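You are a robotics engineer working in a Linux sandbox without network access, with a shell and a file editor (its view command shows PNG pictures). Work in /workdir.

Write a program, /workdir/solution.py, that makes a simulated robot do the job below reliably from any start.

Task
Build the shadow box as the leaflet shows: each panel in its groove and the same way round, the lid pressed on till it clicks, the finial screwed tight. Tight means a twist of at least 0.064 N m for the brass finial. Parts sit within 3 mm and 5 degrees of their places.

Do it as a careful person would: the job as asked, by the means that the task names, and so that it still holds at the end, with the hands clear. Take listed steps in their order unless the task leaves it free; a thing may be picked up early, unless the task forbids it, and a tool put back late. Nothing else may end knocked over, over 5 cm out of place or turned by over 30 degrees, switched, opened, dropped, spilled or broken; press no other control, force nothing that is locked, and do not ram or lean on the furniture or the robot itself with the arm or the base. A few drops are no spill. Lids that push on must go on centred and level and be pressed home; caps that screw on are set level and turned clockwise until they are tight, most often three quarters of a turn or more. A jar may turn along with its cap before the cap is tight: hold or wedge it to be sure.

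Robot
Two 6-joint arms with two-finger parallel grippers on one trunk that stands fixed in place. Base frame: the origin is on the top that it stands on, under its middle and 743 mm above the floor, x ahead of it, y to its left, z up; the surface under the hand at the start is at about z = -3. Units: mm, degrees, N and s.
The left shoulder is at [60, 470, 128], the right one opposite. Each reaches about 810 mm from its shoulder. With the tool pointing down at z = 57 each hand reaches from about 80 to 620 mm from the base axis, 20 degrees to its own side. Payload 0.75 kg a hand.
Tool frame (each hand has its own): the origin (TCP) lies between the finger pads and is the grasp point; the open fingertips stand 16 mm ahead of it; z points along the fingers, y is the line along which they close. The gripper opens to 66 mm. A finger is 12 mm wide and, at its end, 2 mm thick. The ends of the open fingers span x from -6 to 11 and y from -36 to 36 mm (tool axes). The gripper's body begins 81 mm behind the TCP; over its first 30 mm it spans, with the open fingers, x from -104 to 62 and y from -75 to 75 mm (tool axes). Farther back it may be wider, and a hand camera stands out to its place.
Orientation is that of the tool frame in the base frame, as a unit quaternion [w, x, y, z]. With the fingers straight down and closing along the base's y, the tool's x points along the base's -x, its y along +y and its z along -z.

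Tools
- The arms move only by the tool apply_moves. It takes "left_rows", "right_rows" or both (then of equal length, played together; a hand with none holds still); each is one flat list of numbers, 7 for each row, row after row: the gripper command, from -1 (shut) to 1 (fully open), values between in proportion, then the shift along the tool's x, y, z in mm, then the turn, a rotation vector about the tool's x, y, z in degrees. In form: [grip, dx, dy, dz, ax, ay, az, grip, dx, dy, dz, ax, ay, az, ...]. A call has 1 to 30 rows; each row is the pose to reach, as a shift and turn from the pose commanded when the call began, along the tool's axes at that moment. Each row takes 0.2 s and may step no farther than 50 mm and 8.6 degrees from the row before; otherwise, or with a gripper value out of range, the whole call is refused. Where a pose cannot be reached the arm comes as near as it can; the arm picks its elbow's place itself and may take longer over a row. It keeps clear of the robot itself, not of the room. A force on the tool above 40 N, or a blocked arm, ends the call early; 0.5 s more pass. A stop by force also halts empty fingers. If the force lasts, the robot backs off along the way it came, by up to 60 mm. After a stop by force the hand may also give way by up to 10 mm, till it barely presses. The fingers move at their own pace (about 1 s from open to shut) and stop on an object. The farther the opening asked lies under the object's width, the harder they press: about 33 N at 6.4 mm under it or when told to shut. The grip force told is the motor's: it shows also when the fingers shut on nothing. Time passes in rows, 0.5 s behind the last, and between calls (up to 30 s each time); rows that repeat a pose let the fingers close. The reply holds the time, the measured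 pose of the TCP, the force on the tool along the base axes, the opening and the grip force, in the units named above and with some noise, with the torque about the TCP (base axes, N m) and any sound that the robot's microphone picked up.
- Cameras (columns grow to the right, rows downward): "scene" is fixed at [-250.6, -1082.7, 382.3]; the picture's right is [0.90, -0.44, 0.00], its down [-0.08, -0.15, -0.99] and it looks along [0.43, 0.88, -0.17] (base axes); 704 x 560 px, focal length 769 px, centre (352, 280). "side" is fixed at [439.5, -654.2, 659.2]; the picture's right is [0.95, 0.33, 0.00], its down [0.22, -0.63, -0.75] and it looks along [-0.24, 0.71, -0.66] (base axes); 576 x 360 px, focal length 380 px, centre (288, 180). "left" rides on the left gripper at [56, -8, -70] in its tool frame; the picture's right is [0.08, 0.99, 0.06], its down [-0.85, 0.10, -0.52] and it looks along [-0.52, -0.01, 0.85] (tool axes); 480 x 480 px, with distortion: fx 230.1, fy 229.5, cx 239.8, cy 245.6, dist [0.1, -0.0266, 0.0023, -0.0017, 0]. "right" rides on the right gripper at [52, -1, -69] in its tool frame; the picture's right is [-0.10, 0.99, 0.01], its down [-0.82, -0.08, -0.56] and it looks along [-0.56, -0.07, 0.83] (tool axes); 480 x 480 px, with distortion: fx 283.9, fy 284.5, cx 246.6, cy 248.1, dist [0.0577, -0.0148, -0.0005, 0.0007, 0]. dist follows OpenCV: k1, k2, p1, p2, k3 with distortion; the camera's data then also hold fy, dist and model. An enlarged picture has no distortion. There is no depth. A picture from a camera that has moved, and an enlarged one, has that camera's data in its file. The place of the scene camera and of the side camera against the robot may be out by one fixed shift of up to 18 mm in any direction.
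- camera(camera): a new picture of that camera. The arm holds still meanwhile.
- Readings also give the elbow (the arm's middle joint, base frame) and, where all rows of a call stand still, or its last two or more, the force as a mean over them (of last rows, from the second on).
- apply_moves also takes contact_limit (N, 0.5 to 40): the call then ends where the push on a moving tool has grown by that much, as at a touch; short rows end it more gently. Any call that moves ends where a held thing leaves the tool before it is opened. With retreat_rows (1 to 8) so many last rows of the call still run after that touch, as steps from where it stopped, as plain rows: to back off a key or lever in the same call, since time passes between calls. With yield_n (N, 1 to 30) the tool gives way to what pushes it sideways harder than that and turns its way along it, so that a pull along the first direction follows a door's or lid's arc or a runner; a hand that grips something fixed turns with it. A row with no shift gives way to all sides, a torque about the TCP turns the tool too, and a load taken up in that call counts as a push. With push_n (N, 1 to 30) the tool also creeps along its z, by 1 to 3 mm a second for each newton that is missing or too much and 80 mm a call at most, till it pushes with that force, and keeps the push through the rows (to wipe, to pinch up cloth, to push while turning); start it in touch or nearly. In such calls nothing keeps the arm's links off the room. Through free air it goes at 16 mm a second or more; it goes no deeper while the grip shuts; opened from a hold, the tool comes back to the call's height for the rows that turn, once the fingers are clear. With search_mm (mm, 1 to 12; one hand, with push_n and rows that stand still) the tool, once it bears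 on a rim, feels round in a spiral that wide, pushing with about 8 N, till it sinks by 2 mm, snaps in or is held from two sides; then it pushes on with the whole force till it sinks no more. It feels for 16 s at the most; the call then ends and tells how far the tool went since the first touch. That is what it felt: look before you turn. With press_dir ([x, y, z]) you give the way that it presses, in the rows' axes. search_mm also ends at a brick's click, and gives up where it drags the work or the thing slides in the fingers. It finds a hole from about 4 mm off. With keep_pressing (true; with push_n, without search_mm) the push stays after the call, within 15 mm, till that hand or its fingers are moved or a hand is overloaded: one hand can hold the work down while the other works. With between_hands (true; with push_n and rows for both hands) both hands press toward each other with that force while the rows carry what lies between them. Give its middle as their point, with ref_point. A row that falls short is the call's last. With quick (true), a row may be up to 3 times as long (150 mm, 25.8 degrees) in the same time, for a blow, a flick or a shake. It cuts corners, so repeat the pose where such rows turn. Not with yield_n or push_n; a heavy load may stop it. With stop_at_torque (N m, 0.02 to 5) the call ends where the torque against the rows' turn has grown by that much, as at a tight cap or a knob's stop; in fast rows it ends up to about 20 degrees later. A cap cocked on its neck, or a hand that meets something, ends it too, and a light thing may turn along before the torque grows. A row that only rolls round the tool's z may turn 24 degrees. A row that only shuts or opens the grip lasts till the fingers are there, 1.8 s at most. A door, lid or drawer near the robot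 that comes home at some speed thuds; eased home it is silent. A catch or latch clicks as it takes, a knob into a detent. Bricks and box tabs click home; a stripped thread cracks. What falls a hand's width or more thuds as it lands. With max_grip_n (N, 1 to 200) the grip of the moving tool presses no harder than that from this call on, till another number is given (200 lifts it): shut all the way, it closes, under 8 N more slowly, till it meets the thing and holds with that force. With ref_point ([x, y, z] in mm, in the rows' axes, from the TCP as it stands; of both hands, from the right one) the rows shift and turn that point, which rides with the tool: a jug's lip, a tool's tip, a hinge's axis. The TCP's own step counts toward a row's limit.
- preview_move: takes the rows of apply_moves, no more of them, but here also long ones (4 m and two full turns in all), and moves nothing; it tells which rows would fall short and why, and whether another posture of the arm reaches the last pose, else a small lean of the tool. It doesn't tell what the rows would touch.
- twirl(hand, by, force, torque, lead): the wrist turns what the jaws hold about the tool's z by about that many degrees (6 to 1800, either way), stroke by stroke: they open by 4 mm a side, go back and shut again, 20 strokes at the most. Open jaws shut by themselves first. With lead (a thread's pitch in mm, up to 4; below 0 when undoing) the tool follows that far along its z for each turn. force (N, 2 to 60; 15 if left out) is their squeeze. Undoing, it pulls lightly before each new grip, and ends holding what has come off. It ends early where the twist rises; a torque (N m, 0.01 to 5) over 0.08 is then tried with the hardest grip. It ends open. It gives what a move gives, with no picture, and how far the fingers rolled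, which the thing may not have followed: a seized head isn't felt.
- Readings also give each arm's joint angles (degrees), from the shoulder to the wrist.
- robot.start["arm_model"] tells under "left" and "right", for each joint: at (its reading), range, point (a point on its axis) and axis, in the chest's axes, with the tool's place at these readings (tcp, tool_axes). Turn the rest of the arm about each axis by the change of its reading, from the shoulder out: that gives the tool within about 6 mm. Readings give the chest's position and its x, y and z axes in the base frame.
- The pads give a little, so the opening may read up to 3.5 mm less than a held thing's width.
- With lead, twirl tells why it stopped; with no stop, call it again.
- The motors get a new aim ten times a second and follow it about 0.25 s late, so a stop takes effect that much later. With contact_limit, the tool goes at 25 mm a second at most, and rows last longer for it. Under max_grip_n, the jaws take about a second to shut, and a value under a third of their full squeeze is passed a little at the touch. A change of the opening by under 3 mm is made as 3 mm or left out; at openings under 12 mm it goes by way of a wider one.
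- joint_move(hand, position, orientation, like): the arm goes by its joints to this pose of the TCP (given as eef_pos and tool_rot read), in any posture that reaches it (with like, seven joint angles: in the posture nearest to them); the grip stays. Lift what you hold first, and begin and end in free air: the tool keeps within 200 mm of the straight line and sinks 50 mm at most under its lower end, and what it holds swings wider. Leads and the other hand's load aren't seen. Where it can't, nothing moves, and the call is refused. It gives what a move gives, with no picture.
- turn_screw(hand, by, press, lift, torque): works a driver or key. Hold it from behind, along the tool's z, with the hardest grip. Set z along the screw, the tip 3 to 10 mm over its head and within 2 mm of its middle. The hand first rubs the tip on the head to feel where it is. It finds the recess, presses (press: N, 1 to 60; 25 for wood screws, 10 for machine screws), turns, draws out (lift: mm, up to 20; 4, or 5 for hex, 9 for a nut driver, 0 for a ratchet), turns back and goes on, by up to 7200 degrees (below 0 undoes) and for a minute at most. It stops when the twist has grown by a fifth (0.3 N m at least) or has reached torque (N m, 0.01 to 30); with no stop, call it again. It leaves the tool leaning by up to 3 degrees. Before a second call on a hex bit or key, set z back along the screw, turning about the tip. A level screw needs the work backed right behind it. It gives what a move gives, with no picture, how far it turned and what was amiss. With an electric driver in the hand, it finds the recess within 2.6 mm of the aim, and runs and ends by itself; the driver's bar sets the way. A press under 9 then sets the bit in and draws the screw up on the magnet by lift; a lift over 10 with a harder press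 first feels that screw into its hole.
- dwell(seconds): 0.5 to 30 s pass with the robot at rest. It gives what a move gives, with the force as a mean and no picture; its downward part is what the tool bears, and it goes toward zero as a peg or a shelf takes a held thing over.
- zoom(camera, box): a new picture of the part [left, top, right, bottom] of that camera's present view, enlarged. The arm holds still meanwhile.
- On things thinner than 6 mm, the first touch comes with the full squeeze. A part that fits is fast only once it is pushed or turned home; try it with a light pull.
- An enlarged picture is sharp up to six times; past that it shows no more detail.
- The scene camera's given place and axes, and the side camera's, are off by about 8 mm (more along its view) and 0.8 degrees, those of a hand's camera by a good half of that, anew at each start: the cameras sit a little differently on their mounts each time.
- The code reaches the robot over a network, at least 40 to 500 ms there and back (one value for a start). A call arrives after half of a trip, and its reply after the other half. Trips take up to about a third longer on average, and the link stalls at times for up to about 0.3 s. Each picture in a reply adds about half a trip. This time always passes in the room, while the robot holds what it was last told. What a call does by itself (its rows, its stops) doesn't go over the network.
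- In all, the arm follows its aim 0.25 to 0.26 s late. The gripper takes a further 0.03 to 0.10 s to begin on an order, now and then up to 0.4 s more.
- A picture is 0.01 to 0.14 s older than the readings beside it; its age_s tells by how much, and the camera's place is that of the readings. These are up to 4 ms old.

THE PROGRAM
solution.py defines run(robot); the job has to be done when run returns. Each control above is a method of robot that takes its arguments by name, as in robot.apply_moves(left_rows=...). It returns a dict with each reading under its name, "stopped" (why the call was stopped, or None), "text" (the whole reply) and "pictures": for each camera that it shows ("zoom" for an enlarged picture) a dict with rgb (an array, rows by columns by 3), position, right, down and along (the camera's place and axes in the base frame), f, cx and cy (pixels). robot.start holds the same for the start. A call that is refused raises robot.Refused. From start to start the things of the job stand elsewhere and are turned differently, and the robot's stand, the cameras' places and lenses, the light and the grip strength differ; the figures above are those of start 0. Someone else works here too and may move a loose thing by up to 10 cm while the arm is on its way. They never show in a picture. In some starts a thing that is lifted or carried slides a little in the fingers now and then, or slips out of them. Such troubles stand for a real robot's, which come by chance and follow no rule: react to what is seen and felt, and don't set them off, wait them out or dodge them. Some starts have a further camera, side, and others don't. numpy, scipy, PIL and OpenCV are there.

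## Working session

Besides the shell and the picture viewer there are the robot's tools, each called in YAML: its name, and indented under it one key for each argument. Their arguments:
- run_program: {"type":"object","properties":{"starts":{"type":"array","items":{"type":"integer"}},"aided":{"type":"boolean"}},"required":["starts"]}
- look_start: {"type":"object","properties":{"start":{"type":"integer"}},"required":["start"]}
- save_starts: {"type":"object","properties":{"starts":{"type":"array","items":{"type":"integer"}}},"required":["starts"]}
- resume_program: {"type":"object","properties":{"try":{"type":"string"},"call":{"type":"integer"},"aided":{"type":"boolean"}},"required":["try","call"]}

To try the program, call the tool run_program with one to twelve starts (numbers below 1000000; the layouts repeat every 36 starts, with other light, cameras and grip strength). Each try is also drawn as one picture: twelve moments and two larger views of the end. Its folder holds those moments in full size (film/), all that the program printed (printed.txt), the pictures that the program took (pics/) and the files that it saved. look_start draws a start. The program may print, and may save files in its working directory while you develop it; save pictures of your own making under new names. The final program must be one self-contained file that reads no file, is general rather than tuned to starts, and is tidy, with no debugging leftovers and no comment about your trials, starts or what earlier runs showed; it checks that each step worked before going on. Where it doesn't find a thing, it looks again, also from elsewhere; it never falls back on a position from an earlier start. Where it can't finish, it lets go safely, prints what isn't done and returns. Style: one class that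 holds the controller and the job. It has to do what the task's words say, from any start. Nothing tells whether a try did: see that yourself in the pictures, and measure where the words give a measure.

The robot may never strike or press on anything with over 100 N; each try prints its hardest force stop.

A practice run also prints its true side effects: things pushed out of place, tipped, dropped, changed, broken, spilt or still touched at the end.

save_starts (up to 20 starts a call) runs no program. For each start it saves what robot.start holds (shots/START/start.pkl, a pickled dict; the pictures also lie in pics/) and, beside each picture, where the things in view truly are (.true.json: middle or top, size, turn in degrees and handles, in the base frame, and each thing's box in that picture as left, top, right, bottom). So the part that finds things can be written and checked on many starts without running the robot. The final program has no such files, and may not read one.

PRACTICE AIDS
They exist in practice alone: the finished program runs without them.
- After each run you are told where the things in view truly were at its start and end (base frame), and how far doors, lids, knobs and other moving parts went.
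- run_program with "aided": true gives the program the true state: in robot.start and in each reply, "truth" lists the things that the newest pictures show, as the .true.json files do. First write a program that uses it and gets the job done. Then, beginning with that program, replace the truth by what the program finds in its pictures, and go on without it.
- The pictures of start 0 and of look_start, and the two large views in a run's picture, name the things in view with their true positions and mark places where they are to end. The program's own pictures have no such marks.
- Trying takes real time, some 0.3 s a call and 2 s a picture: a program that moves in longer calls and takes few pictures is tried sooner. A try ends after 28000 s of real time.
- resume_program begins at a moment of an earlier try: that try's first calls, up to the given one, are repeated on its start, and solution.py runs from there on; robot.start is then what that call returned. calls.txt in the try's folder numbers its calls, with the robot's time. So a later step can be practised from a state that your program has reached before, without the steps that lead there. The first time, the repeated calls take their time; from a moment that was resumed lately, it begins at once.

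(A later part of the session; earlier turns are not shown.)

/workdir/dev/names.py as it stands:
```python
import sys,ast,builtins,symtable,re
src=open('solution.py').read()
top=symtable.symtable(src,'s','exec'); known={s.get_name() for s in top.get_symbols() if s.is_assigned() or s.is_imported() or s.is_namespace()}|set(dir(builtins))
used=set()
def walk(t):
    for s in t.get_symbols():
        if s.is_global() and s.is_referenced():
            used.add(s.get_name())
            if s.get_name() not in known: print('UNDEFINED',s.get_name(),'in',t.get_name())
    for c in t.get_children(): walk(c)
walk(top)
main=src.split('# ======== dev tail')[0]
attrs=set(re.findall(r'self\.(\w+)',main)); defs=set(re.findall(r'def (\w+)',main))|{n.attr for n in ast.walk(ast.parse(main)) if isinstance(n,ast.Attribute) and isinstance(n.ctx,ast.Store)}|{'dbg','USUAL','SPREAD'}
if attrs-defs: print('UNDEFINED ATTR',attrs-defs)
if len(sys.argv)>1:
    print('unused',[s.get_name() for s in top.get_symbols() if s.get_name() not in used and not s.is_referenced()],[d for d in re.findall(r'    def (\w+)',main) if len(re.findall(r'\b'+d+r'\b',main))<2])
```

```bash
cd /workdir && wc -l src/*.py && cat build.sh && cat src/h_top.py
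```

```text
   160 src/a_geometry.py
   159 src/b_shapes.py
   165 src/c_vision.py
   355 src/d_estimate.py
   271 src/e_motion.py
   359 src/f_job.py
   277 src/g_fallen.py
   234 src/h_top.py
    68 src/i_run.py
  2048 total
#!/bin/bash
# build.sh [clean]: concatenates src into solution.py (with the dev tail unless clean); keeps a copy under the next run number
cd /workdir; mkdir -p builds; n=$(printf %03d $((10#$(ls runs | tail -1 | cut -c1-3)+1)))
cat src/[a-y]_*.py > builds/$n.py
if [ "$1" = clean ]; then cp builds/$n.py solution.py; else cat builds/$n.py dev/tail.py $1 > solution.py; fi
python -c "import ast;ast.parse(open('solution.py').read())" && echo built $n $(wc -l < builds/$n.py) lines
python dev/names.py
    # ------------------------------------------------------------------------------------ the lid

    def take_lid(self):
        """Lifts the lid by the middle of its gable."""
        lid = self.lid
        arm = self.nearest_arm(self.middle(lid))
        tilt, flip = grid((0, -12, 12, -24, 24), (0, 180))
        grasps = shift(z=27 * self.scale) @ ry(tilt) @ rz(flip) @ DOWN @ shift(-2, 0, -8)
        tools = self.where(lid) @ grasps
        gaps = np.min([self.ease(arm, poses, [lid]) for poses in (tools, tools @ shift(z=-80), shift(z=60) @ tools)], 0)
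        cost = 3 * np.maximum(12 - gaps, 0) + np.abs(tilt) + np.abs(solve_joints(arm.shoulder, tools)[:, 5]) / 60
        self.pick(arm, lid, grasps[self.varied(cost).argmin()], 12, 34, 60)

    def fit_lid(self):
        """Sets the lid over the case's rim and presses harder and harder till it clicks."""
        case, lid = self.case, self.lid
        if not self.holder(lid):
            self.take_lid()
        arm = self.holder(lid)
        watcher = self.other(arm)
        seats = self.on(case, z=CASE_TOP) @ rz([0, 180])
        flip = rz(180 * np.abs(solve_joints(arm.shoulder, self.tool_for(lid, seats))[:, 5]).argmin())

        def over(height):
            return self.tool_for(lid, self.on(case, z=LID_SEAT + height) @ flip)

        self.travel(arm, over(27))
        self.renew(case, lid)
        for yaw in -35, 35:
            self.measure(self.watch(watcher, 115, yaw, 22, 250, 125), lid, case)
        self.hover(arm, over(11), 35, (0.6, 0.6, 1.5, 0.25))
        self.clicks = 0
        self.slide(arm, over(-1), pace=3)
        for force in 8, 16, 23, 29, 34:
            self.bear_down(arm, force)
            self.dbg('pressed', self.lid_gap(), np.array(self.readings[arm.name + '_wrist_force']))
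            if self.clicks:
                break
            if self.lid_gap() > 5:
                raise RuntimeError('the lid did not go over the rim')
        else:
            raise RuntimeError('the lid does not click')
        lid.seat = 0, 0, LID_SEAT

    def lid_gap(self):
        """How far the lid's highest corner is over its seat."""
        corners = apply(self.placing(self.lid), box(both(CASE_OUTER), both(CASE_DEPTH), [0]))
        return corners[:, 2].max() - self.on(self.case, z=LID_SEAT)[2, 3]

    def check_lid(self):
        """Lets go of the lid, and looks whether it is down all round."""
        arm = self.closest_hand(self.lid)
        if self.held(arm):
            self.relax(arm)
            self.let_go(arm, 30)
        self.renew(self.case, self.lid)
        self.measure(self.watch(self.other(arm), 100, 35 * arm.side, 22, 250, 125), self.lid, self.case)
        self.dbg('seat', self.lid_gap())
        if self.lid_gap() > 3:
            raise RuntimeError('the lid is not down all round')

    # ------------------------------------------------------------------------------------ the finial

    def stand_finial(self):
        """Takes the lying finial with the hand leaning toward its point, and sets it down leaning the other way.

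        Where the hand has no room for that, the finial is only laid down where it has, if need be held by its ends.
        """
        finial = self.finial
        arm = self.nearest_arm(self.middle(finial))
        self.park(self.other(arm))
        pose = self.where(finial)
        self.suppose(finial, shift(*pose[:3, 3]) @ rz(heading(pose @ ry(-90))) @ ry(lean(pose)), 1, 1)

        def holds(slant, roll, sideways=0):
            return rz(sideways) @ ry(-slant) @ rz(roll) @ DOWN @ shift(-4, 0, -8.5)

        def cramped(tools):
            lacks = [weight * (need - self.ease(arm, poses, [finial])) for poses, need, weight in (
                (tools, 0, 3), (tools @ shift(z=-25), 13, 1), (tools @ shift(z=-80), 18, 1), (shift(z=45) @ tools, 18, 1))]
            return 20 * np.maximum(np.max(lacks + [lean(tools @ DOWN) - 38], 0), 0)

        def plan(width, along, slants, rolls):
            self.grip(arm, width + 13)
            slant, roll, sideways, back = grid(slants, rolls, (0, -10, 10, -20, 20), (0, 2.5))
            grasps = shift(z=along * self.scale) @ holds(slant, roll, sideways) @ shift(z=-back)
            tools = self.where(finial) @ grasps
            cost = self.varied(np.maximum(slant, 50) + np.abs(sideways) + 5 * along + 15 * back + cramped(tools)
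                               + lean(tools @ DOWN) / 10)
            self.dbg('plan', cost.min(), *[a[cost.argmin()] for a in (slant, roll, sideways, back, cramped(tools))])
            return cost.min(), width, slant[cost.argmin()], grasps[cost.argmin()]

        _, width, slant, grasp = min(plan(2 * FINIAL_RADIUS, 0, np.arange(30, 121, 6), (0, 180)),
                                     plan(FINIAL_POINT + FINIAL_FOOT, (FINIAL_POINT - FINIAL_FOOT) / 2, 90, (90, 270)))
        self.grip(arm, width + 13)
        if self.ease(arm, self.where(finial)[None] @ grasp, [finial]) < -3:
            raise RuntimeError('there is no hold on the finial')
        tilt = slant - 35 if slant < 62 else 90
        height = self.scale * (FINIAL_FOOT * np.cos(np.radians(tilt)) + FINIAL_RADIUS * abs(np.sin(np.radians(tilt))))
        x, y, yaw = grid(np.arange(100, 451, 25), arm.side * np.arange(130, 481, 25), np.arange(0, 360, 30))
        places = shift(x, y, self.table + height) @ rz(yaw)
        tools = places @ ry(tilt) @ grasp
        cost = (cramped(tools) + cramped(places @ (holds(0, 0) if tilt < 90 else ry(90) @ holds(54, 0)))
                + np.maximum(70 - self.room(places[:, :3, 3], [finial]), 0)
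                + np.abs(norm(places[:, :2, 3] - arm.shoulder[:2], axis=1) - 320) / 10
                + np.abs(solve_joints(arm.shoulder, tools)[:, 3]) / 10)
        self.dbg('place', places[cost.argmin()][:3, 3], cost.min())
        self.pick(arm, finial, grasp, width, width + 13, 45)
        self.set_down(arm, places[cost.argmin()] @ ry(tilt))
        self.find(finial)

    def take_finial(self):
        """Stands the finial up, and lifts it from above by its barrel."""
        finial = self.finial
        for _ in range(4):
            if lean(self.where(finial)) > 15:
                self.stand_finial()
        if lean(self.where(finial)) > 15:
            raise RuntimeError('the finial does not stand')
        arm = self.nearest_arm(self.middle(finial))
        self.suppose(finial, shift(*self.where(finial)[:3, 3]), 1, 0.1)
        grasps = rz(np.arange(0, 360, 20)) @ DOWN @ shift(z=-10)
        tools = self.where(finial) @ grasps
        cost = np.abs(solve_joints(arm.shoulder, tools)[:, 5]) / 60 + sum(
            np.maximum(20 - self.ease(arm, tools @ shift(z=-back), [finial]), 0) for back in (0, 20, 80))
        self.pick(arm, finial, grasps[self.varied(cost).argmin()], 2 * FINIAL_RADIUS, 34, 45)

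    def over_stud(self, arm, height):
        """The upright tool at a height over the gable, rolled back as far as a stroke begins."""
        tool = shift(z=height) @ shift(*self.on(self.lid, z=GABLE_TOP)[:3, 3]) @ DOWN
        return tool @ rz(-STROKE - solve_joints(arm.shoulder, tool)[5])

    def fit_finial(self):
        """Sets the finial on the stud. While it only comes to rest on top of it, it is lifted and aimed anew."""
        lid, finial = self.lid, self.finial
        if not self.holder(finial):
            self.take_finial()
        arm = self.holder(finial)
        watcher = self.other(arm)

        def over(height):
            return self.over_stud(arm, height) @ shift(*-apply(finial.spot.pose, (0, 0, -FINIAL_FOOT * self.scale)))

        self.travel(arm, over(25))
        for _ in range(4):
            self.renew(finial, lid)
            for yaw in -35, 35:
                self.measure(self.watch(watcher, CASE_TOP + 45, yaw * arm.side, 20, 220, 70), lid, finial)
            self.hover(arm, over(10), 18, (0.5, 0.5, 1.5, 9))
            self.dbg('mark', self.finial_foot())
            self.slide(arm, over(3), pace=2)
            self.bear_down(arm, 6)
            self.dbg('low', self.finial_foot())
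            self.renew(finial, lid)
            self.measure(self.snap(watcher, self.on(lid, z=45)[:3, 3], 60), lid, finial)
            self.dbg('mark', self.finial_foot())
            if (np.abs(self.finial_foot()) < (3, 3, (STUD_TOP - GABLE_TOP) * self.scale)).all():
                finial.seat = 0, 0, LID_SEAT + GABLE_TOP + FINIAL_FOOT
                return
            self.relax(arm)
            self.withdraw(arm, 18 * UP)
        raise RuntimeError('the finial did not go onto the stud')

    def finial_foot(self):
        """Where the finial's foot is, from the foot of the stud."""
        return (inv(self.on(self.lid, z=GABLE_TOP)) @ self.on(self.finial, z=-FINIAL_FOOT))[:3, 3]

    def stroke(self, arm):
        """Turns the finial as far as the wrist goes, and tells whether it is tight.

        The hand presses the box onto the table meanwhile, so that it can't turn along.
        """
        tight = False
        while not tight and arm.aim[5] < STROKE - 10:
            self.bear_down(arm, 9)
            try:
                self.twists.append(self.roll(arm, min(107, STROKE - arm.aim[5]), stop_at_torque=1.5 * TIGHT))
                self.dbg('rolled', self.twists[-1], np.array(self.readings[arm.name + '_wrist_force']), self.posture(arm).tool[:3, 3])
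                if self.twists[-1] < np.median(self.twists) + 0.75 * TIGHT:
                    continue
            except RuntimeError as stop:
                if 'torque' not in str(stop):
                    raise
                self.bear_down(arm, 9)
            tight = self.tighten(arm)
        self.relax(arm)
        return tight

    def tighten(self, arm):
        """Turns on in small steps while the finial resists. Tells whether it came to a hard stop or kept resisting."""
        extra = []
        while arm.aim[5] < JOINT_HIGH[5] - 3:
            extra.append(self.roll(arm, 2.5) - np.median(self.twists))
            if len(extra) >= 3 and (len(extra) >= 14 or not 0.7 * TIGHT < np.mean(extra[-3:]) < 2.8 * TIGHT):
                self.dbg('snug', np.array([0, 0] + extra) * 100, np.array(self.readings[arm.name + '_wrist_force']))
                return np.mean(extra[-3:]) > 1.5 * TIGHT
        return False

    def screw_finial(self):
        """Turns the finial till it is tight, with the fingers centred on it anew for each stroke."""
        lid = self.lid
        arm = self.closest_hand(lid)
        watcher = self.other(arm)
        if not self.held(arm):
            self.grip(arm, 34)
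            self.travel(arm, self.over_stud(arm, 70))
            self.renew(lid)
            for yaw in -35, 35:
                self.measure(self.watch(watcher, CASE_TOP + 45, yaw * arm.side, 20, 220, 100), lid)
        for _ in range(12):
            if not self.held(arm):
                self.roll(arm, -STROKE - arm.aim[5], 24)
                self.renew(lid)
                self.measure(self.snap(watcher, self.on(lid, z=30)[:3, 3], 100), lid)
                self.hover(arm, self.over_stud(arm, 22) @ shift(-1), 10, (0.6, 0.8, 1.5, 9))
                if self.grip(arm, 0) < 13:
                    raise RuntimeError('the finial is not between the fingers')
            tight = self.stroke(arm)
            self.let_go(arm, 34, 55 if tight else 10)
            if tight:
                return self.check_finial()
        raise RuntimeError('the finial does not get tight')

    def check_finial(self):
        """Looks whether the finial is down on the gable."""
        lid, finial = self.lid, self.finial
        watcher = self.other(self.closest_hand(lid))
        self.renew(lid)
        self.suppose(finial, self.on(lid, z=GABLE_TOP + FINIAL_FOOT), 2, 2)
        self.measure(self.watch(watcher, CASE_TOP + 45, -35 * watcher.side, 20, 220, 70), lid, finial)
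        self.dbg('seat', self.finial_foot())
        if self.finial_foot()[2] > 1 + self.attempt / 4:
            raise RuntimeError('the finial is not down on the gable')
```

```bash
cd /workdir && cat src/e_motion.py && cat src/i_run.py
```

```text
    # ------------------------------------------------------------------------------------ keeping clear

    def room(self, points, ignore=(), arm=None):
        """How far points are from the fixtures, the things and, if one arm is named, the other."""
        bodies = [(part, np.eye(4)) for part in FIXTURES + self.walls + self.unexplored]
        gaps = distances(points, bodies + [(t.hull, self.placing(t)) for t in self.known([*ignore, arm and self.held(arm)])])
        if arm:
            opposite = self.other(arm)
            for middle, radius in zip(*arm_balls(self.posture(opposite).frames, opposite.opening)):
                gaps = np.minimum(gaps, norm(points - middle, axis=-1) - radius - 10)
        return gaps

    @staticmethod
    def holder(thing):
        return thing.spot and thing.spot.holder

    def held(self, arm):
        return next((thing for thing in self.things if self.holder(thing) is arm), None)

    def clearance(self, arm, q, ignore=(), tips=True):
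        """The least gap round an arm and what it holds, for each row of joint angles."""
        frames = links(arm.shoulder, np.atleast_2d(q))
        points, radii = arm_balls(frames, arm.opening, tips)
        own = norm(points[:, :6, None] - points[:, None, 8:], axis=-1) - radii[:6, None] - radii[8:] + 25
        thing = self.held(arm)
        if thing:
            points = np.concatenate([points, apply(frames[5] @ self.placing(thing, thing.spot.pose), thing.skin)], 1)
            radii = np.pad(radii, (0, len(thing.skin)))
        gaps = np.minimum(self.room(points, ignore, arm), points[..., 2] - self.table) - radii
        return np.minimum(gaps.min(1), own.min((1, 2)))

    def ease(self, arm, tools, ignore=(), tips=True):
        """The clearance at each of a stack of tool poses; far below zero where the joints can't do it.

        The robot keeps a hand off its base by the joints' readings, so the pose that these give has to be clear too.
        """
        hand, base = wire(finger_shape(arm.opening) + HAND_BODY[:2], 14), [(solid(HOUSING), shift(*arm.shoulder[:2]))]

        def as_read(q):
            return distances(apply(links(arm.shoulder, q - self.unknowns[arm.errors][:6])[5], hand), base).min(1)

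        q = solve_joints(arm.shoulder, tools)
        gaps, fine = np.full(q.shape[:-1], -1e3), within_limits(q)
        if fine.any():
            gaps[fine] = np.concatenate([np.minimum(self.clearance(arm, part, ignore, tips), as_read(part) - 9)
                                         for part in np.array_split(q[fine], fine.sum() // 300 + 1)])
        return gaps

    def route(self, arm, goal):
        """Joint angles to pass on a clear way to goal. Ways grow from both ends, mostly upward, till two meet."""
        start = self.posture(arm).q
        need = min(22, *self.clearance(arm, [start, goal])) - 4

        def clear(a, b):
            return self.clearance(arm, np.linspace(a, b, int(norm((b - a) / [2, 2, 2, 3, 3, 6])) + 2)).min() >= need

        if clear(start, goal):
            return [goal]
        trees = [[start]], [[goal]]
        for count, stride in enumerate(np.linspace(0.15, 2, 500)):
            ways, opposite = trees[count % 2], trees[1 - count % 2]
            way = ways[self.random.integers(len(ways)) * (self.random.random() < stride / 2)]
            via = way[-1] + min(stride * self.random.uniform(0.3, 1), 1) * (RAISED - way[-1]) * [0, 1, 1, 1, 1, 0]
            via = np.clip(via + stride * self.random.normal(size=6) * [10, 6, 6, 10, 10, 10], JOINT_LOW, JOINT_HIGH)
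            if clear(way[-1], via):
                ways.append(way + [via])
                for rest in opposite[:1] + opposite[1:][-2:]:
                    if clear(via, rest[-1]):
                        return (rest + [via] + way[::-1] if count % 2 else way + [via] + rest[::-1])[1:]
        raise RuntimeError(f'the {arm.name} arm has no clear way')

    # ------------------------------------------------------------------------------------ moving

    def call(self, control, arm, **arguments):
        """Runs a control that moves an arm, and raises if it was stopped or fell short."""
        self.readings, self.at_rest = control(**arguments), False
        lines = self.readings['text'].splitlines()
        self.clicks += sum(line.startswith('heard') and ('snap' in line or 'click' in line) for line in lines)
        trouble = self.readings['stopped'] or next((line for line in lines if 'out of reach' in line), None)
        if trouble:
            self.take_over(arm)
            raise RuntimeError(trouble)

    def send(self, arm, poses, **options):
        for first in range(0, len(poses), 20):
            batch = poses[first:first + 20]
            steps = inv(arm.command) @ batch
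            rows = np.c_[np.full(len(steps), arm.opening / 33 - 1), steps[:, :3, 3],
                         Rotation.from_matrix(steps[:, :3, :3]).as_rotvec(degrees=True)]
            self.call(self.robot.apply_moves, arm, **{arm.name + '_rows': rows.ravel().tolist()}, **options)
            arm.command = batch[-1]

    def order(self, arm, q):
        """The joint command that brings an arm to true joint angles, given its sag and friction."""
        torques = weight_torques(links(arm.shoulder, q))
        return q - self.joint_errors(arm, torques) + SAG * torques + FRICTION * arm.way

    def take_over(self, arm):
        """Goes on from wherever a control that moves by itself has left the arm."""
        arm.aim, arm.trim, arm.adrift = self.posture(arm).q, np.eye(4), True
        arm.command = links(arm.shoulder, self.order(arm, arm.aim))[5]

    def anchor(self, arm):
        """Makes the robot's commanded pose the one that is kept here. For free air."""
        quaternion = np.roll(Rotation.from_matrix(arm.command[:3, :3]).as_quat(), 1)
        self.call(self.robot.joint_move, arm, hand=arm.name, position=arm.command[:3, 3].tolist(),
                  orientation=quaternion.tolist(), like=self.readings[arm.name + '_joint angles'])
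        arm.adrift = False

    def grip(self, arm, opening):
        """Opens or shuts the fingers, and gives the opening that they reach."""
        if opening != arm.opening:
            arm.opening = opening
            self.send(arm, np.array([arm.command] * 3))
        return self.readings[arm.name + '_opening']

    def follow(self, arm, path, pace=40.0, **options):
        """Passes through true joint angles, at pace mm a row."""
        poses = [arm.command]
        for q in path:
            arm.way, arm.aim = np.clip(arm.way + (q - arm.aim) / 0.2, -1, 1), q
            begin, order = solve_joints(arm.shoulder, poses[-1]), self.order(arm, q)
            for count in itertools.count(2):
                leg = links(arm.shoulder, np.linspace(begin, order, count))[5]
                steps = inv(leg[:-1]) @ leg[1:]
                if norm(steps[:, :3, 3], axis=1).max() < pace and Rotation.from_matrix(
                        steps[:, :3, :3]).magnitude().max() < np.radians(min(8, pace / 3)):
                    break
            poses += list(leg[1:])
        self.send(arm, np.array(poses[1:] + poses[-1:]), **options)

    def joints_for(self, arm, tools):
        q = solve_joints(arm.shoulder, tools)
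        if not within_limits(q, LEEWAY).all():
            raise RuntimeError(f'out of reach for the {arm.name} arm')
        return q

    def travel(self, arm, tool):
        """Takes the tool to a pose in free air, round whatever is in the way."""
        if arm.adrift:
            self.anchor(arm)
        arm.trim, arm.at_work = np.eye(4), False
        self.follow(arm, self.route(arm, self.joints_for(arm, tool)), 28 if self.held(arm) else 42)

    def park(self, arm):
        home = shift(240, 290 * arm.side, 330) @ DOWN
        if norm(twist(home, self.posture(arm).tool) * np.repeat([1, 200], 3)) > 30:
            self.travel(arm, home)
            arm.adrift = True

    def aimed(self, arm):
        """The pose that the tool was last sent to."""
        return links(arm.shoulder, arm.aim)[5] @ inv(arm.trim)

    def slide(self, arm, *tools, pace=10.0, **options):
        """Takes the tool through poses in straight lines."""
        path, arm.at_work = [self.aimed(arm)], True
        for tool in tools:
            begin, step = path[-1], twist(tool, path[-1])
            path += [nudge(begin, share * step) for share in np.linspace(0, 1, int(norm(step[:3]) / 12) + 2)[1:]]
        self.follow(arm, self.joints_for(arm, np.array(path[1:]) @ arm.trim), pace, **options)

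    @staticmethod
    def trim(arm, step, ahead):
        """Corrects the coming moves by step (shift along and turn about the tool's axes) at a point ahead of the TCP.

        The sideways part is left to the wrist, since the larger joints stick in small moves.
        """
        step = np.clip(step, -6, 6)
        x, y = np.degrees(step[:2] / (HAND + ahead))
        arm.trim = arm.trim @ shift(z=step[2] - HAND) @ ry(x) @ rx(-y) @ rz(step[3]) @ shift(z=HAND)

    def miss(self, arm, tool, ahead):
        """The shift along and the turn about the tool's axes that a point ahead of the TCP lacks."""
        error = shift(z=-ahead) @ inv(self.posture(arm).tool) @ tool @ shift(z=ahead)
        return np.r_[error[:3, 3], heading(error)]

    def approach(self, arm, tools, ahead=0.0):
        """Halts at each of some poses to correct the aim."""
        for count, tool in enumerate(tools):
            self.slide(arm, tool, pace=6)
            if self.readings[arm.name + '_wrist_force'][2] > 27:
                raise RuntimeError(f'the {arm.name} hand has met something')
            self.trim(arm, self.miss(arm, tool, ahead) * (0.4 if count else 0.8), ahead)

    def hover(self, arm, tool, ahead, within):
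        """Comes down to a pose again and again, correcting the aim, till the miss is within some bounds."""
        for count in range(8):
            self.slide(arm, tool @ shift(z=-12), tool, pace=4)
            miss = self.miss(arm, tool, ahead)
            if (np.abs(miss) < np.multiply(within, 1 + count / 8)).all():
                break
            self.trim(arm, miss * (0.5 if count else 0.8), ahead)

    def bear_down(self, arm, force):
        """Has the joints push the tool straight down on what it touches, with about that force (N)."""
        before = self.posture(arm)
        per_newton = 1e-3 * SAG * swing(*joint_axes(before.frames), before.tool[:3, 3])[2]
        for _ in range(8):
            lack = force - self.readings[arm.name + '_wrist_force'][2]
            if lack < 1 or self.posture(arm).tool[2, 3] < before.tool[2, 3] - 7:
                break
            self.follow(arm, [arm.aim + min(lack + 1, 8) * per_newton], 3)

    def relax(self, arm):
        """Takes the load off all joints but the tool's roll."""
        arm.aim, arm.way[:5], arm.trim = np.r_[self.posture(arm).q[:5], arm.aim[5]], 0, np.eye(4)
        self.follow(arm, [arm.aim], 4)

    def roll(self, arm, degrees, pace=18, **options):
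        """Turns the tool about its axis, and gives the twist that then reads against a clockwise turn."""
        self.follow(arm, [arm.aim + np.r_[0, 0, 0, 0, 0, degrees]], pace, **options)
        return self.readings[arm.name + '_wrist_torque'][2]

    # ------------------------------------------------------------------------------------ looking

    def snap(self, arm, target=None, radius=0.0):
        """A view from a hand's camera: all of it, or enlarged round a target."""
        if not self.at_rest:
            self.readings, self.at_rest = self.robot.dwell(seconds=0.5), True
        lens = self.robot.start['pictures'][arm.name]
        width = len(lens['rgb'])
        middle, half = np.full(2, width / 2), width / 2
        if target is not None:
            local = apply(inv(self.posture(arm).camera), target)
            slopes = local[:2] / max(local[2], 1)
            half = np.clip(lens['f'] * radius / norm(local) * (1 + slopes @ slopes), 40, half)
            slopes *= 1 + lens.get('dist', [0])[0] * slopes @ slopes
            middle = np.clip(slopes * lens['f'] + (lens['cx'], lens['cy']), half, width - half)
        reply = self.robot.zoom(camera=arm.name, box=np.r_[middle - half, middle + half].astype(int).tolist())
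        view = self.make_view(arm, reply['pictures']['zoom'])
        return view if arm.tone is None else self.balance(view)

    def look(self, arm, target, toward, distance, radius=1e3, past=(), fresh=False):
        """Takes a hand's camera to about a distance from a target, in about a direction, and gives its view.

        The things in past may lie in the line of sight. With fresh, postures unlike earlier ones are preferred.
        """
        count, uniform = 5000, self.random.uniform
        toward = unit(np.asarray(toward, float))
        lines = unit(toward + self.random.normal(size=(count, 3)) * uniform(0, 0.7, (count, 1)))
        far, aside = uniform(0.85, 1.35, count), uniform(-14, 14, count)
        tools = (shift(*target) @ rz(np.degrees(np.arctan2(lines[:, 1], lines[:, 0]))) @ ry(angle(lines, UP))
                 @ shift(z=far * distance) @ DOWN @ rz(uniform(0, 360, count)) @ rx(-21) @ ry(aside) @ inv(arm.mount))
        q = solve_joints(arm.shoulder, tools)
        cost = angle(lines, toward) + 40 * np.abs(far - 1) + 0.2 * np.abs(aside)
        if fresh:
            earlier = np.array([s.read[arm.name] for s in self.sightings if s.arm is arm] + [self.posture(arm).q])
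            cost -= 0.5 * norm((q[:, None] - earlier) * [1, 1, 1, 1, 1, 0.6], axis=2).min(1)
        else:
            cost += 0.03 * norm(q - self.posture(arm).q, axis=1) + 12 * (tools @ arm.mount)[:, 2, 1]
        order = np.argsort(cost)
        order = order[within_limits(q[order])]
        for batch in np.array_split(order, len(order) // 150 + 1) if len(order) else ():
            sight = target + lines[batch, None] * np.linspace(40, distance * 0.8, 7)[:, None]
            hidden = np.maximum(20 - self.room(sight, past, arm).min(1), 0)
            fine = self.clearance(arm, q[batch]) > 25
            if fine.any():
                self.travel(arm, tools[batch[fine][(cost[batch] + hidden)[fine].argmin()]])
                return self.snap(arm, target, radius)
        raise RuntimeError(f'the {arm.name} arm has nowhere to look from')

    def look_at(self, arm, thing, toward, slack=0.0, **options):
        return self.look(arm, self.middle(thing), toward, 150 + 1.2 * thing.radius, thing.radius + 20 + slack,
                         self.things, **options)

    def nearest_arm(self, point):
        """The arm on that side of the table, unless it holds something."""
        arm = self.arms[int(point[1] < 0)]
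        return self.other(arm) if self.held(arm) else arm

    # ------------------------------------------------------------------------------------ all of it

    def clear_hands(self, keep=()):
        """Takes both hands out of the work and parks them. They put down what they hold, but for the things to keep."""
        for arm in self.arms:
            thing, opening = self.held(arm), self.readings[arm.name + '_opening']
            if arm.at_work:
                self.relax(arm)
            if arm.opening == 0 and (not thing or thing.seat or opening < EMPTY):
                self.let_go(arm, min(opening + NARROW, 66), 0)
            for _ in range(6):
                if arm.at_work and self.clearance(arm, self.posture(arm).q)[0] < 15:
                    self.withdraw(arm, 25 * (UP if self.held(arm) else -self.aimed(arm)[:3, 2]))
        for arm in sorted(self.arms, key=lambda a: bool(self.held(a))):
            thing = self.held(arm)
            if thing and not any(thing is other for other in keep):
                self.set_down(arm, self.bed_for(thing) if thing.name in PANELS else thing.taken.pose)
            self.park(arm)

    def recover(self, thing):
        """After a failure, clears the hands and finds the case and the thing at hand again."""
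        self.clear_hands([*self.panels, self.lid])
        if not thing:
            return
        for part in self.things:
            if part.seat:
                part.spot = None
        if self.case.spot:
            self.renew(self.case)
        arm = self.nearest_arm(self.random.normal(size=2))
        if not (self.case.spot and self.see(self.look_at(arm, self.case, (0, 0.8 * arm.side, 1), 20), self.case)):
            self.find(self.case)
        if thing is self.case or thing.seat or self.holder(thing):
            pass
        elif thing.name in PANELS:
            self.find_again(thing)
        else:
            self.find(thing)
        for arm in self.arms:
            self.park(arm)

    def achieve(self, task, step, thing):
        """Runs a step till it works, a few times at most. Tells whether it did."""
        for self.attempt in range(10):
            try:
                if self.attempt:
                    self.recover(thing)
                step()
                return True
            except (RuntimeError, np.linalg.LinAlgError, self.robot.Refused) as trouble:
                print(f'{task}: {trouble}')
        return False

    def run(self):
        steps = [('find the case', self.calibrate, None), ('find the parts', self.find_parts, None),
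                 ('bring the case within reach', self.place_case, self.case),
                 *[(f'fit the {panel.name}', partial(self.fit_panel, panel), panel) for panel in self.panels],
                 ('press the lid on', self.fit_lid, self.lid), ('check the lid', self.check_lid, self.lid),
                 ('set the finial on', self.fit_finial, self.finial),
                 ('screw the finial tight', self.screw_finial, self.finial)]
        while steps and self.achieve(*steps[0]):
            steps.pop(0)
        self.achieve('clear the hands', self.clear_hands, None)
        print('Not done: ' + ', '.join(step[0] for step in steps) if steps else 'The shadow box is built.')


def run(robot):
    ShadowBoxBuilder(robot).run()
```

```bash
cd /workdir && ./build.sh && cat src/g_fallen.py
```

```text
built 054 2048 lines
    # ------------------------------------------------------------------------------------ finding a fallen panel

    def new_paint(self, view, panel):
        """Where a view shows a panel's paint, and neither the table nor a known thing accounts for it."""
        paint, features = panel.solids[0].paint, view.features
        pixels = np.argwhere(np.ones(features.shape[:2]))[:, ::-1]
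        known = cast(view, pixels, self.screens(view, panel))[1].reshape(len(features), -1)
        blind = ndimage.binary_dilation(np.isin(known, (BLACK, PAPER, WHITE, FROST, paint)), iterations=2)
        if paint == FROST:
            around = np.maximum(ndimage.median_filter(features[..., 0], 25), np.where(known < 0, 0, -9))
            striking = np.clip((features[..., 0] - around) / 0.12, 0, 1) * np.clip(1.5 - 10 * features[..., 1], 0, 1)
        else:
            striking = np.maximum(1 - np.exp(-0.5 * norm(features / [0.2, 0.07, 0.05], axis=2) ** 2), known >= 0)
        return (likeness(features, paint) * striking * ~blind).astype(np.float32)

    def probes(self, panel):
        """Points along the middle of a panel's frame. Of the pane, only the band along its top shows."""
        return panel_rim(5)[:10 if panel is self.pane else None] * self.scale

    def plausible(self, probes, panel):
        """Whether a panel's probes lie mostly outside the other things, and the pane's clear of the white panel."""
        gaps = self.gaps(probes, panel)
        for thing in self.known():
            if panel is self.pane and thing.hull.paint == WHITE:
                gaps = np.minimum(gaps, distances(probes, [(thing.hull, self.placing(thing))]) - 5.5)
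        return np.median(gaps, -1) > -3

    def tumbled(self, panel, views):
        """Poses of the middle of a panel's probes that put these on its paint in all views, the likeliest first."""
        probes = self.probes(panel) - self.probes(panel).mean(0)
        bars, weights, seeds = np.arange(len(probes)) // 10 % 2 * 2, [], []
        for view in map(self.placed, views):
            view = shrink(view, 2)
            weights.append((view, self.new_paint(view, panel)))
            odds = weights[-1][1].astype(float).ravel() + 0.01
            picks = self.random.choice(len(odds), 30000 // len(views), p=odds / odds.sum())
            rows, columns = np.divmod(picks, len(view.features))
            lines = sight_lines(view, np.c_[columns, rows])
            drop = self.table + 200 * self.random.random((len(lines), 1)) ** 1.5 - view.pose[2, 3]
            seeds.append(view.pose[:3, 3] + lines * drop / np.minimum(lines[:, 2:], -0.3))

        def scatter(poses, mm, radians):
            steps = shift(*self.random.normal(0, mm, (3, len(poses))))
            steps[:, :3, :3] = Rotation.from_rotvec(self.random.normal(0, radians, (len(poses), 3))).as_matrix()
            return poses @ steps

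        def score(poses):
            """The length of rim that shows on the paint. Seen edge-on, two bars count as one."""
            points = apply(poses, probes)
            total = np.minimum(points[..., 2].min(1) + 3 - self.table, 0) / 30
            for view, ridges in maps:
                along_sight = np.einsum('ni,nij->nj', unit(poses[:, :3, 3] - view.pose[:3, 3]), poses[:, :3, :3])
                foreshortened = np.sqrt(np.abs(1 - along_sight[:, bars] ** 2))
                apart = np.minimum(0.5 + 2 * np.abs(along_sight[:, 1]) + (panel is self.pane), 1)
                total += apart * (foreshortened * np.tanh(10 * pick_out(view, ridges, points))).mean(1)
            return total

        swarm = scatter(shift(*np.vstack(seeds).T), 0, 9)
        swarm = swarm @ shift(*self.random.choice(probes, len(swarm)).T)
        for blur, keep in (14, 1000), (9, 400), (5, 200), (3, 100):
            maps = [(view, np.subtract(*[cv2.GaussianBlur(weight, (0, 0), mm * view.f / view.pose[2, 3])
                                         for mm in (blur, 2.5 * blur)])) for view, weight in weights]
            swarm = swarm[np.argsort(-score(swarm))[:keep]]
            for mm in np.linspace(0.7, 0.2, 5) * blur:
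                brood = np.concatenate([swarm, scatter(np.tile(swarm, (20, 1, 1)), mm, mm / 55)])
                swarm = brood[score(brood).reshape(-1, keep).argmax(0) * keep + np.arange(keep)]
        distinct = []
        swarm = swarm[np.argsort(-score(swarm))]
        for pose in swarm[self.plausible(apply(swarm, probes), panel)]:
            if all(norm(apply(pose, probes)[:, None] - apply(old, probes), axis=2).min(1).max() > 12 for old in distinct):
                distinct.append(pose)
        return distinct

    def locate_panel(self, panel, views):
        """Seeks a panel in some views, in any attitude. Tells whether it was found."""
        is_pane = panel is self.pane
        turns, height = (rx(np.arange(0, 180, 30)), 5) if is_pane else (FLIPS, PANEL_HEIGHT / 2)
        poses = [pose @ each @ shift(z=height * self.scale) for pose in self.tumbled(panel, views)[:4] for each in turns]
        poses += [panel.taken.pose] if panel.taken else []
        facing = [max(views, key=lambda view: abs(unit(view.pose[:3, 3] - p[:3, 3]) @ p[:3, 1])) for p in poses]

        def credible(pose, fits):
            return (sum((fit.share - 0.5) * fit.count for fit in fits) > (130 if panel.hull.paint == WHITE else 60)
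                    and self.plausible(apply(pose, self.probes(panel)), panel))

        found = self.locate(panel, views, zip(poses, facing), credible)
        if found and is_pane:
            self.rest_pane([self.placed(view) for view in views])
        return found

    def rest_pane(self, views):
        """Swings the pane about its band till it hangs or rests on something, to the side that looks tinted."""
        pane = self.pane
        band = self.on(pane, z=-5.5)
        turns = np.degrees(np.arctan2(band[2, 1], -band[2, 2])) + np.arange(360)
        poses = band @ rx(turns) @ inv(band) @ self.where(pane)
        x, z = grid(np.linspace(-64, 64, 9), np.linspace(0, -100, 34))
        points = apply(self.placing(pane, poses), np.c_[x, 0 * x, z])
        gaps = self.gaps(points, pane)
        touching = 3 + np.flatnonzero((gaps < -0.015 * z)[3:-2, z < -30].any(1))
        rests = np.array([180, min([180, *touching]), max([180, *touching])])
        rims = [apply(self.placing(pane, poses[rests]), panel_rim(inset)[10:]) for inset in both(3)]
        outer, inner = np.array([[pick_out(view, view.features, rim) for view in views] for rim in rims])
        tint = np.tanh((outer - inner) @ [10, 10, 0]).mean((0, 2))
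        unpropped = (rests != 180) & (gaps[rests][:, z > -55].min(1) > 6)
        sunk = points[rests, :, 2].min(1) < self.table - 3
        merit = tint + 0.3 * np.cos(np.radians(2 * turns[rests])) - 0.5 * unpropped - sunk
        self.dbg('rests', rests, tint * 10, (turns[rests] + 90) % 180 - 90, merit * 10)
        self.suppose(pane, poses[rests[merit.argmax()]], 2, 2)

    # ------------------------------------------------------------------------------------ taking a panel

    def gaps(self, points, panel):
        """How far points are from the table and all but one panel. The inside of the case counts as free."""
        return np.min([distances(points, itertools.product(self.case.solids, [self.placing(self.case)])),
                       self.room(points, [panel, self.case]), points[..., 2] - self.table], 0)

    def holds(self, along, tilt, slant=0, depth=10, opening=24):
        """Ways to hold a panel by each of its edges, with the tool's first and last pose in the panel's frame.

        The tool tilts in the panel's plane and slants out of it. At a moderate slant one finger scoops the edge up;
        at a right angle the fingers pinch a bar of the frame.
        """
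        along, tilt, slant = [np.union1d(values, np.negative(values)) for values in (along, tilt, slant)]
        edge, along, tilt, slant, depth, opening, flip = grid(range(4), along, tilt, slant, depth, opening, (0, 180))
        across, out = self.scale * np.array([(70, 50), (50, 70)])[edge % 2].T
        pinch = np.abs(slant) == 90
        scoop = slant * ~pinch
        rim = shift(z=-50 * self.scale) @ ry(90 * edge) @ shift(along * across, 0, out - 5 * pinch)
        tool = shift(z=np.where(pinch, 2, -depth)) @ ry(tilt) @ rz(flip) @ DOWN @ shift(*-FINGERTIP)
        return Record(first=rim @ rx(slant) @ shift(y=np.sign(scoop) * (3 - opening / 2)) @ tool,
                      last=rim @ rx(slant - scoop) @ shift(z=-3.5 * pinch) @ tool, rim=rim,
                      opening=opening, pinch=pinch, scoop=scoop,
                      cost=np.abs(scoop) / 2 + np.abs(tilt) * (0.2 + pinch) + 8 * np.abs(along) + 15 * pinch
                      + 2 * (10 - depth) + (24 - opening) / 3)

    def entry(self, panel, height, inset=1.8, tilt=5.0):
        """A panel's pose with its lower right corner so high over its groove and so far from the case's wall."""
        corner = self.on(self.case, CASE_INNER - inset, panel.groove, CASE_TOP + height) @ ry(tilt)
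        return corner @ shift(-PANEL_HALF * self.scale, 0, PANEL_HEIGHT * self.scale)

    def unfitness(self, arm, panel, grasps):
        """How ill some holds suit an arm for putting a panel into the case. At 1, they don't."""
        x, _, z = np.moveaxis((grasps @ shift(*FINGERTIP))[..., :3, 3], -1, 0)
        elbow = solve_joints(arm.shoulder, self.entry(panel, 17) @ grasps)[..., 2]
        by_top = (np.abs(x) < 27) & (np.abs(z + 9.5) < 4.5) & (lean(grasps @ DOWN) < 18)
        return np.where(by_top, np.clip((40 - elbow) / 13, 0, 1), 1)

    def hold_costs(self, arm, panel, poses, holds):
        """How awkward each hold is at each of a stack of poses of a panel."""
        tools = poses[:, None] @ holds.first
        body = np.min([self.ease(arm, t, [panel], False) for t in (tools, tools @ shift(z=-80), shift(z=125) @ tools)], 0)
        feasible = (body > 0) & ((holds.scoop == 0) | (holds.scoop * poses[:, None, 2, 1] < -5))
        itself = list(itertools.product(panel.solids if len(panel.solids) > 2 else [panel.hull], [self.placing(panel, np.eye(4))]))
        tips = np.zeros(body.shape)
        for opening in set(holds.opening):
            chosen, pinching = feasible & (holds.opening == opening), holds.pinch & (holds.opening == opening)
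            fingers = wire(finger_shape(opening), 6)
            swept = np.vstack([fingers, fingers - 12 * UP, wire(finger_shape(opening / 3)[:2], 6)])
            tips[chosen] = self.gaps(apply(tools[chosen], swept), panel).min(1)
            feasible[:, pinching] &= distances(apply(holds.last[pinching], fingers), itself).min(1) > 2
        return (holds.cost + 2 * np.maximum(15 - body, 0) + 6 * np.maximum(4 - tips, 0) ** 2 + 1e3 * ~feasible
                + np.abs(solve_joints(arm.shoulder, tools)[..., [3, 5]]).sum(-1) / 60 + 20 * self.unfitness(arm, panel, holds.last))

    def take_panel(self, panel):
        """Lifts a panel by the best hold that the things round it allow."""
        holds = self.holds((0, 0.3, 0.6, 0.85), (0, 12, 30, 55), (0, 22, 45, 90), (6, 10), (10, 24))
        for _ in range(3):
            for arm in self.arms:
                self.park(arm)
            costs = self.varied(np.vstack([self.hold_costs(arm, panel, self.where(panel)[None], holds) for arm in self.arms]))
            if costs.min() < AWKWARD:
                break
            self.drag(panel)
        else:
            raise RuntimeError(f'there is no hold on the {panel.name}')
        number, best = np.unravel_index(costs.argmin(), costs.shape)
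        arm, hold = self.arms[number], Record(**{key: values[best] for key, values in vars(holds).items()})
        self.dbg('hold', arm.name, costs.min(), apply(hold.last, FINGERTIP), lean(hold.last @ DOWN), 'pinch' * int(hold.pinch), hold.scoop, hold.opening)
        self.reach_for(arm, panel, hold.first, hold.opening)
        panel.slot, panel.taken = None, Record(pose=self.where(panel), opening=24, rise=60)
        if hold.scoop:
            inward = (self.where(panel) @ hold.rim)[:3, 2] * [-1, -1, 0]
            self.slide(arm, shift(*8 * inward - 2 * UP) @ self.aimed(arm), pace=3)
            self.grip(arm, 0)
            self.slide(arm, shift(*2 * abs(hold.scoop) * (UP + inward / 5)) @ self.aimed(arm), pace=5)
            self.suppose(panel, self.posture(arm).tool @ inv(hold.last), 5, 5)
        elif hold.pinch:
            self.slide(arm, self.where(panel) @ hold.last @ shift(z=3), pace=2)
        self.seize(arm, panel, hold.last, 10 if hold.pinch else 3)
        self.withdraw(arm, (125 - 2 * abs(hold.scoop)) * UP)

    def drag(self, panel):
        """Slides a lying panel by two fingertips on its face, to where an edge stands out far enough for a hold."""
        middle = self.middle(panel)
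        distance, way = grid(np.arange(15, 121, 15), np.arange(0, 360, 20))
        steps = rz(way) @ shift(distance) @ rz(-way)
        poses, holds = steps @ self.where(panel), self.holds((0, 0.6), 0, 45, 16)
        rims = apply(self.placing(panel, poses), panel_rim(0)) + 3 * UP
        blocked = np.maximum.accumulate((self.gaps(rims, panel).min(1) < 0).reshape(-1, 18)).ravel()
        borne = self.gaps(apply(steps, middle + box(both(15), both(15), [-8])), panel).max(1) < 0
        cost = np.min([self.hold_costs(arm, panel, poses, holds) for arm in self.arms], (0, 2))
        cost += distance / 5 + 1e3 * (blocked | ~borne)
        arm = self.nearest_arm(middle)
        tools = shift(*middle) @ rz(np.arange(0, 360, 20)) @ DOWN @ shift(*-FINGERTIP - 1.5 * UP)
        step = steps[cost.argmin()]
        free = np.min([self.ease(arm, t, [panel], False) for t in (tools, step @ tools, shift(z=60) @ tools)], 0)
        self.dbg('drag', cost.min(), step[:3, 3], free.max())
        if cost.min() > AWKWARD or free.max() < 0:
            raise RuntimeError(f'there is no hold on the {panel.name}')
        tool = tools[free.argmax()]
        self.travel(arm, shift(z=60) @ tool)
        self.grip(arm, 40)
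        self.approach(arm, shift(z=[30, 15, 5, 0]) @ tool, 15)
        self.bear_down(arm, 7)
        self.slide(arm, step @ self.aimed(arm), pace=5)
        self.relax(arm)
        self.withdraw(arm, 60 * UP)
        self.find(panel)

    def bed_for(self, panel):
        """A pose on a free part of the table at which a held panel lies as low as the hand allows."""
        arm = self.holder(panel)
        x, y, yaw, slope, roll = self.random.uniform((100, -400, 0, 0, 0), (450, 400, 360, 70, 360), (3000, 5)).T
        poses = shift(x, y) @ rz(yaw) @ ry(slope) @ rz(roll) @ DOWN @ panel.spot.pose
        heights = apply(self.placing(panel, poses), panel.skin)[..., 2]
        poses = shift(z=self.table - heights.min(1)) @ poses
        return poses[np.argmin(np.ptp(heights, axis=1) - 50 * self.ease(arm, self.tool_for(panel, shift(z=10) @ poses)))]

    def examine(self, panel):
        """Has the other hand look at both faces of a held panel, to tell how it lies in the fingers."""
        arm = self.holder(panel)
        watcher, middle = self.other(arm), shift(z=-self.scale * PANEL_HEIGHT / 2)
        self.park(watcher)
        self.grip(watcher, NARROW)
        self.travel(arm, shift(230, 130 * arm.side, 310) @ rz(-90 * arm.side) @ DOWN)
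        views = [self.look_at(watcher, panel, (x, watcher.side, 0.6), 30) for x in both(1)]
        sway = 5 if self.readings[arm.name + '_opening'] > 5 else 0.4

        def support(pose):
            self.suppose(panel, pose, (8, 1 + sway, 8), (sway, 5 + 2 * self.attempt, sway), arm)
            return sum(self.fit(view, panel).support for view in views)

        poses = self.where(panel) @ middle @ FLIPS @ inv(middle)
        support(poses[np.argmax(np.add([support(pose) for pose in poses], (6, 0, 0, 0)))])
        if not any([self.see(view, panel) for view in views]):
            raise RuntimeError(f'the {panel.name} does not show in the fingers')
        self.park(watcher)
        self.park(arm)

    def hand_over(self, panel):
        """Passes a panel to the other hand: by its top edge if that is free, or else by one that leaves it free."""
        giver = self.holder(panel)
        taker, holds, uniform = self.other(giver), self.holds((0, 0.3), (0, 12)), self.random.uniform
        x, y, z, yaw, slope, roll = uniform((170, -60, 230, 0, 0, 0), (320, 60, 330, 360, 80, 360), (600, 6)).T
        tools = shift(x, y, z) @ rz(yaw) @ ry(slope) @ rz(roll) @ DOWN
        tools = tools[self.ease(giver, tools) > 25]
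        takes = (tools @ panel.spot.pose)[:, None] @ holds.last
        (ours, radii), (theirs, _) = [arm_balls(links(arm.shoulder, solve_joints(arm.shoulder, poses)), 24)
                                      for arm, poses in ((giver, tools), (taker, takes))]
        apart = np.min([(norm(theirs - ours[:, None, [i]], axis=-1) - radii).min(-1) - radius for i, radius in enumerate(radii)], 0)
        free = np.min([apart] + [self.ease(taker, takes @ shift(z=-back), [panel]) for back in (0, 80)], 0)
        joints = [solve_joints(arm.shoulder, poses) for arm, poses in ((giver, tools[:, None]), (taker, takes))]
        cost = (holds.cost + 10 * np.maximum(12 - free, 0) - np.minimum(free, 30) / 5
                + self.unfitness(taker, panel, holds.last) * (100 + holds.last[:, 2, 3] / 3)
                + sum(np.abs(q[..., [3, 5]]).sum(-1) for q in joints) / 40)
        pose, best = np.unravel_index(cost.argmin(), cost.shape)
        self.dbg('hand over', cost.min(), free[pose, best], apply(holds.last[best], FINGERTIP), joints[0][pose], joints[1][pose, best])
        if free[pose, best] < 0:
            raise RuntimeError(f'the {panel.name} cannot be handed over')
        self.travel(giver, tools[pose])
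        self.reach_for(taker, panel, holds.last[best], 24)
        opening = self.readings[giver.name + '_opening']
        self.seize(taker, panel, holds.last[best], 3)
        self.let_go(giver, opening + NARROW, 70)
        self.park(giver)
```

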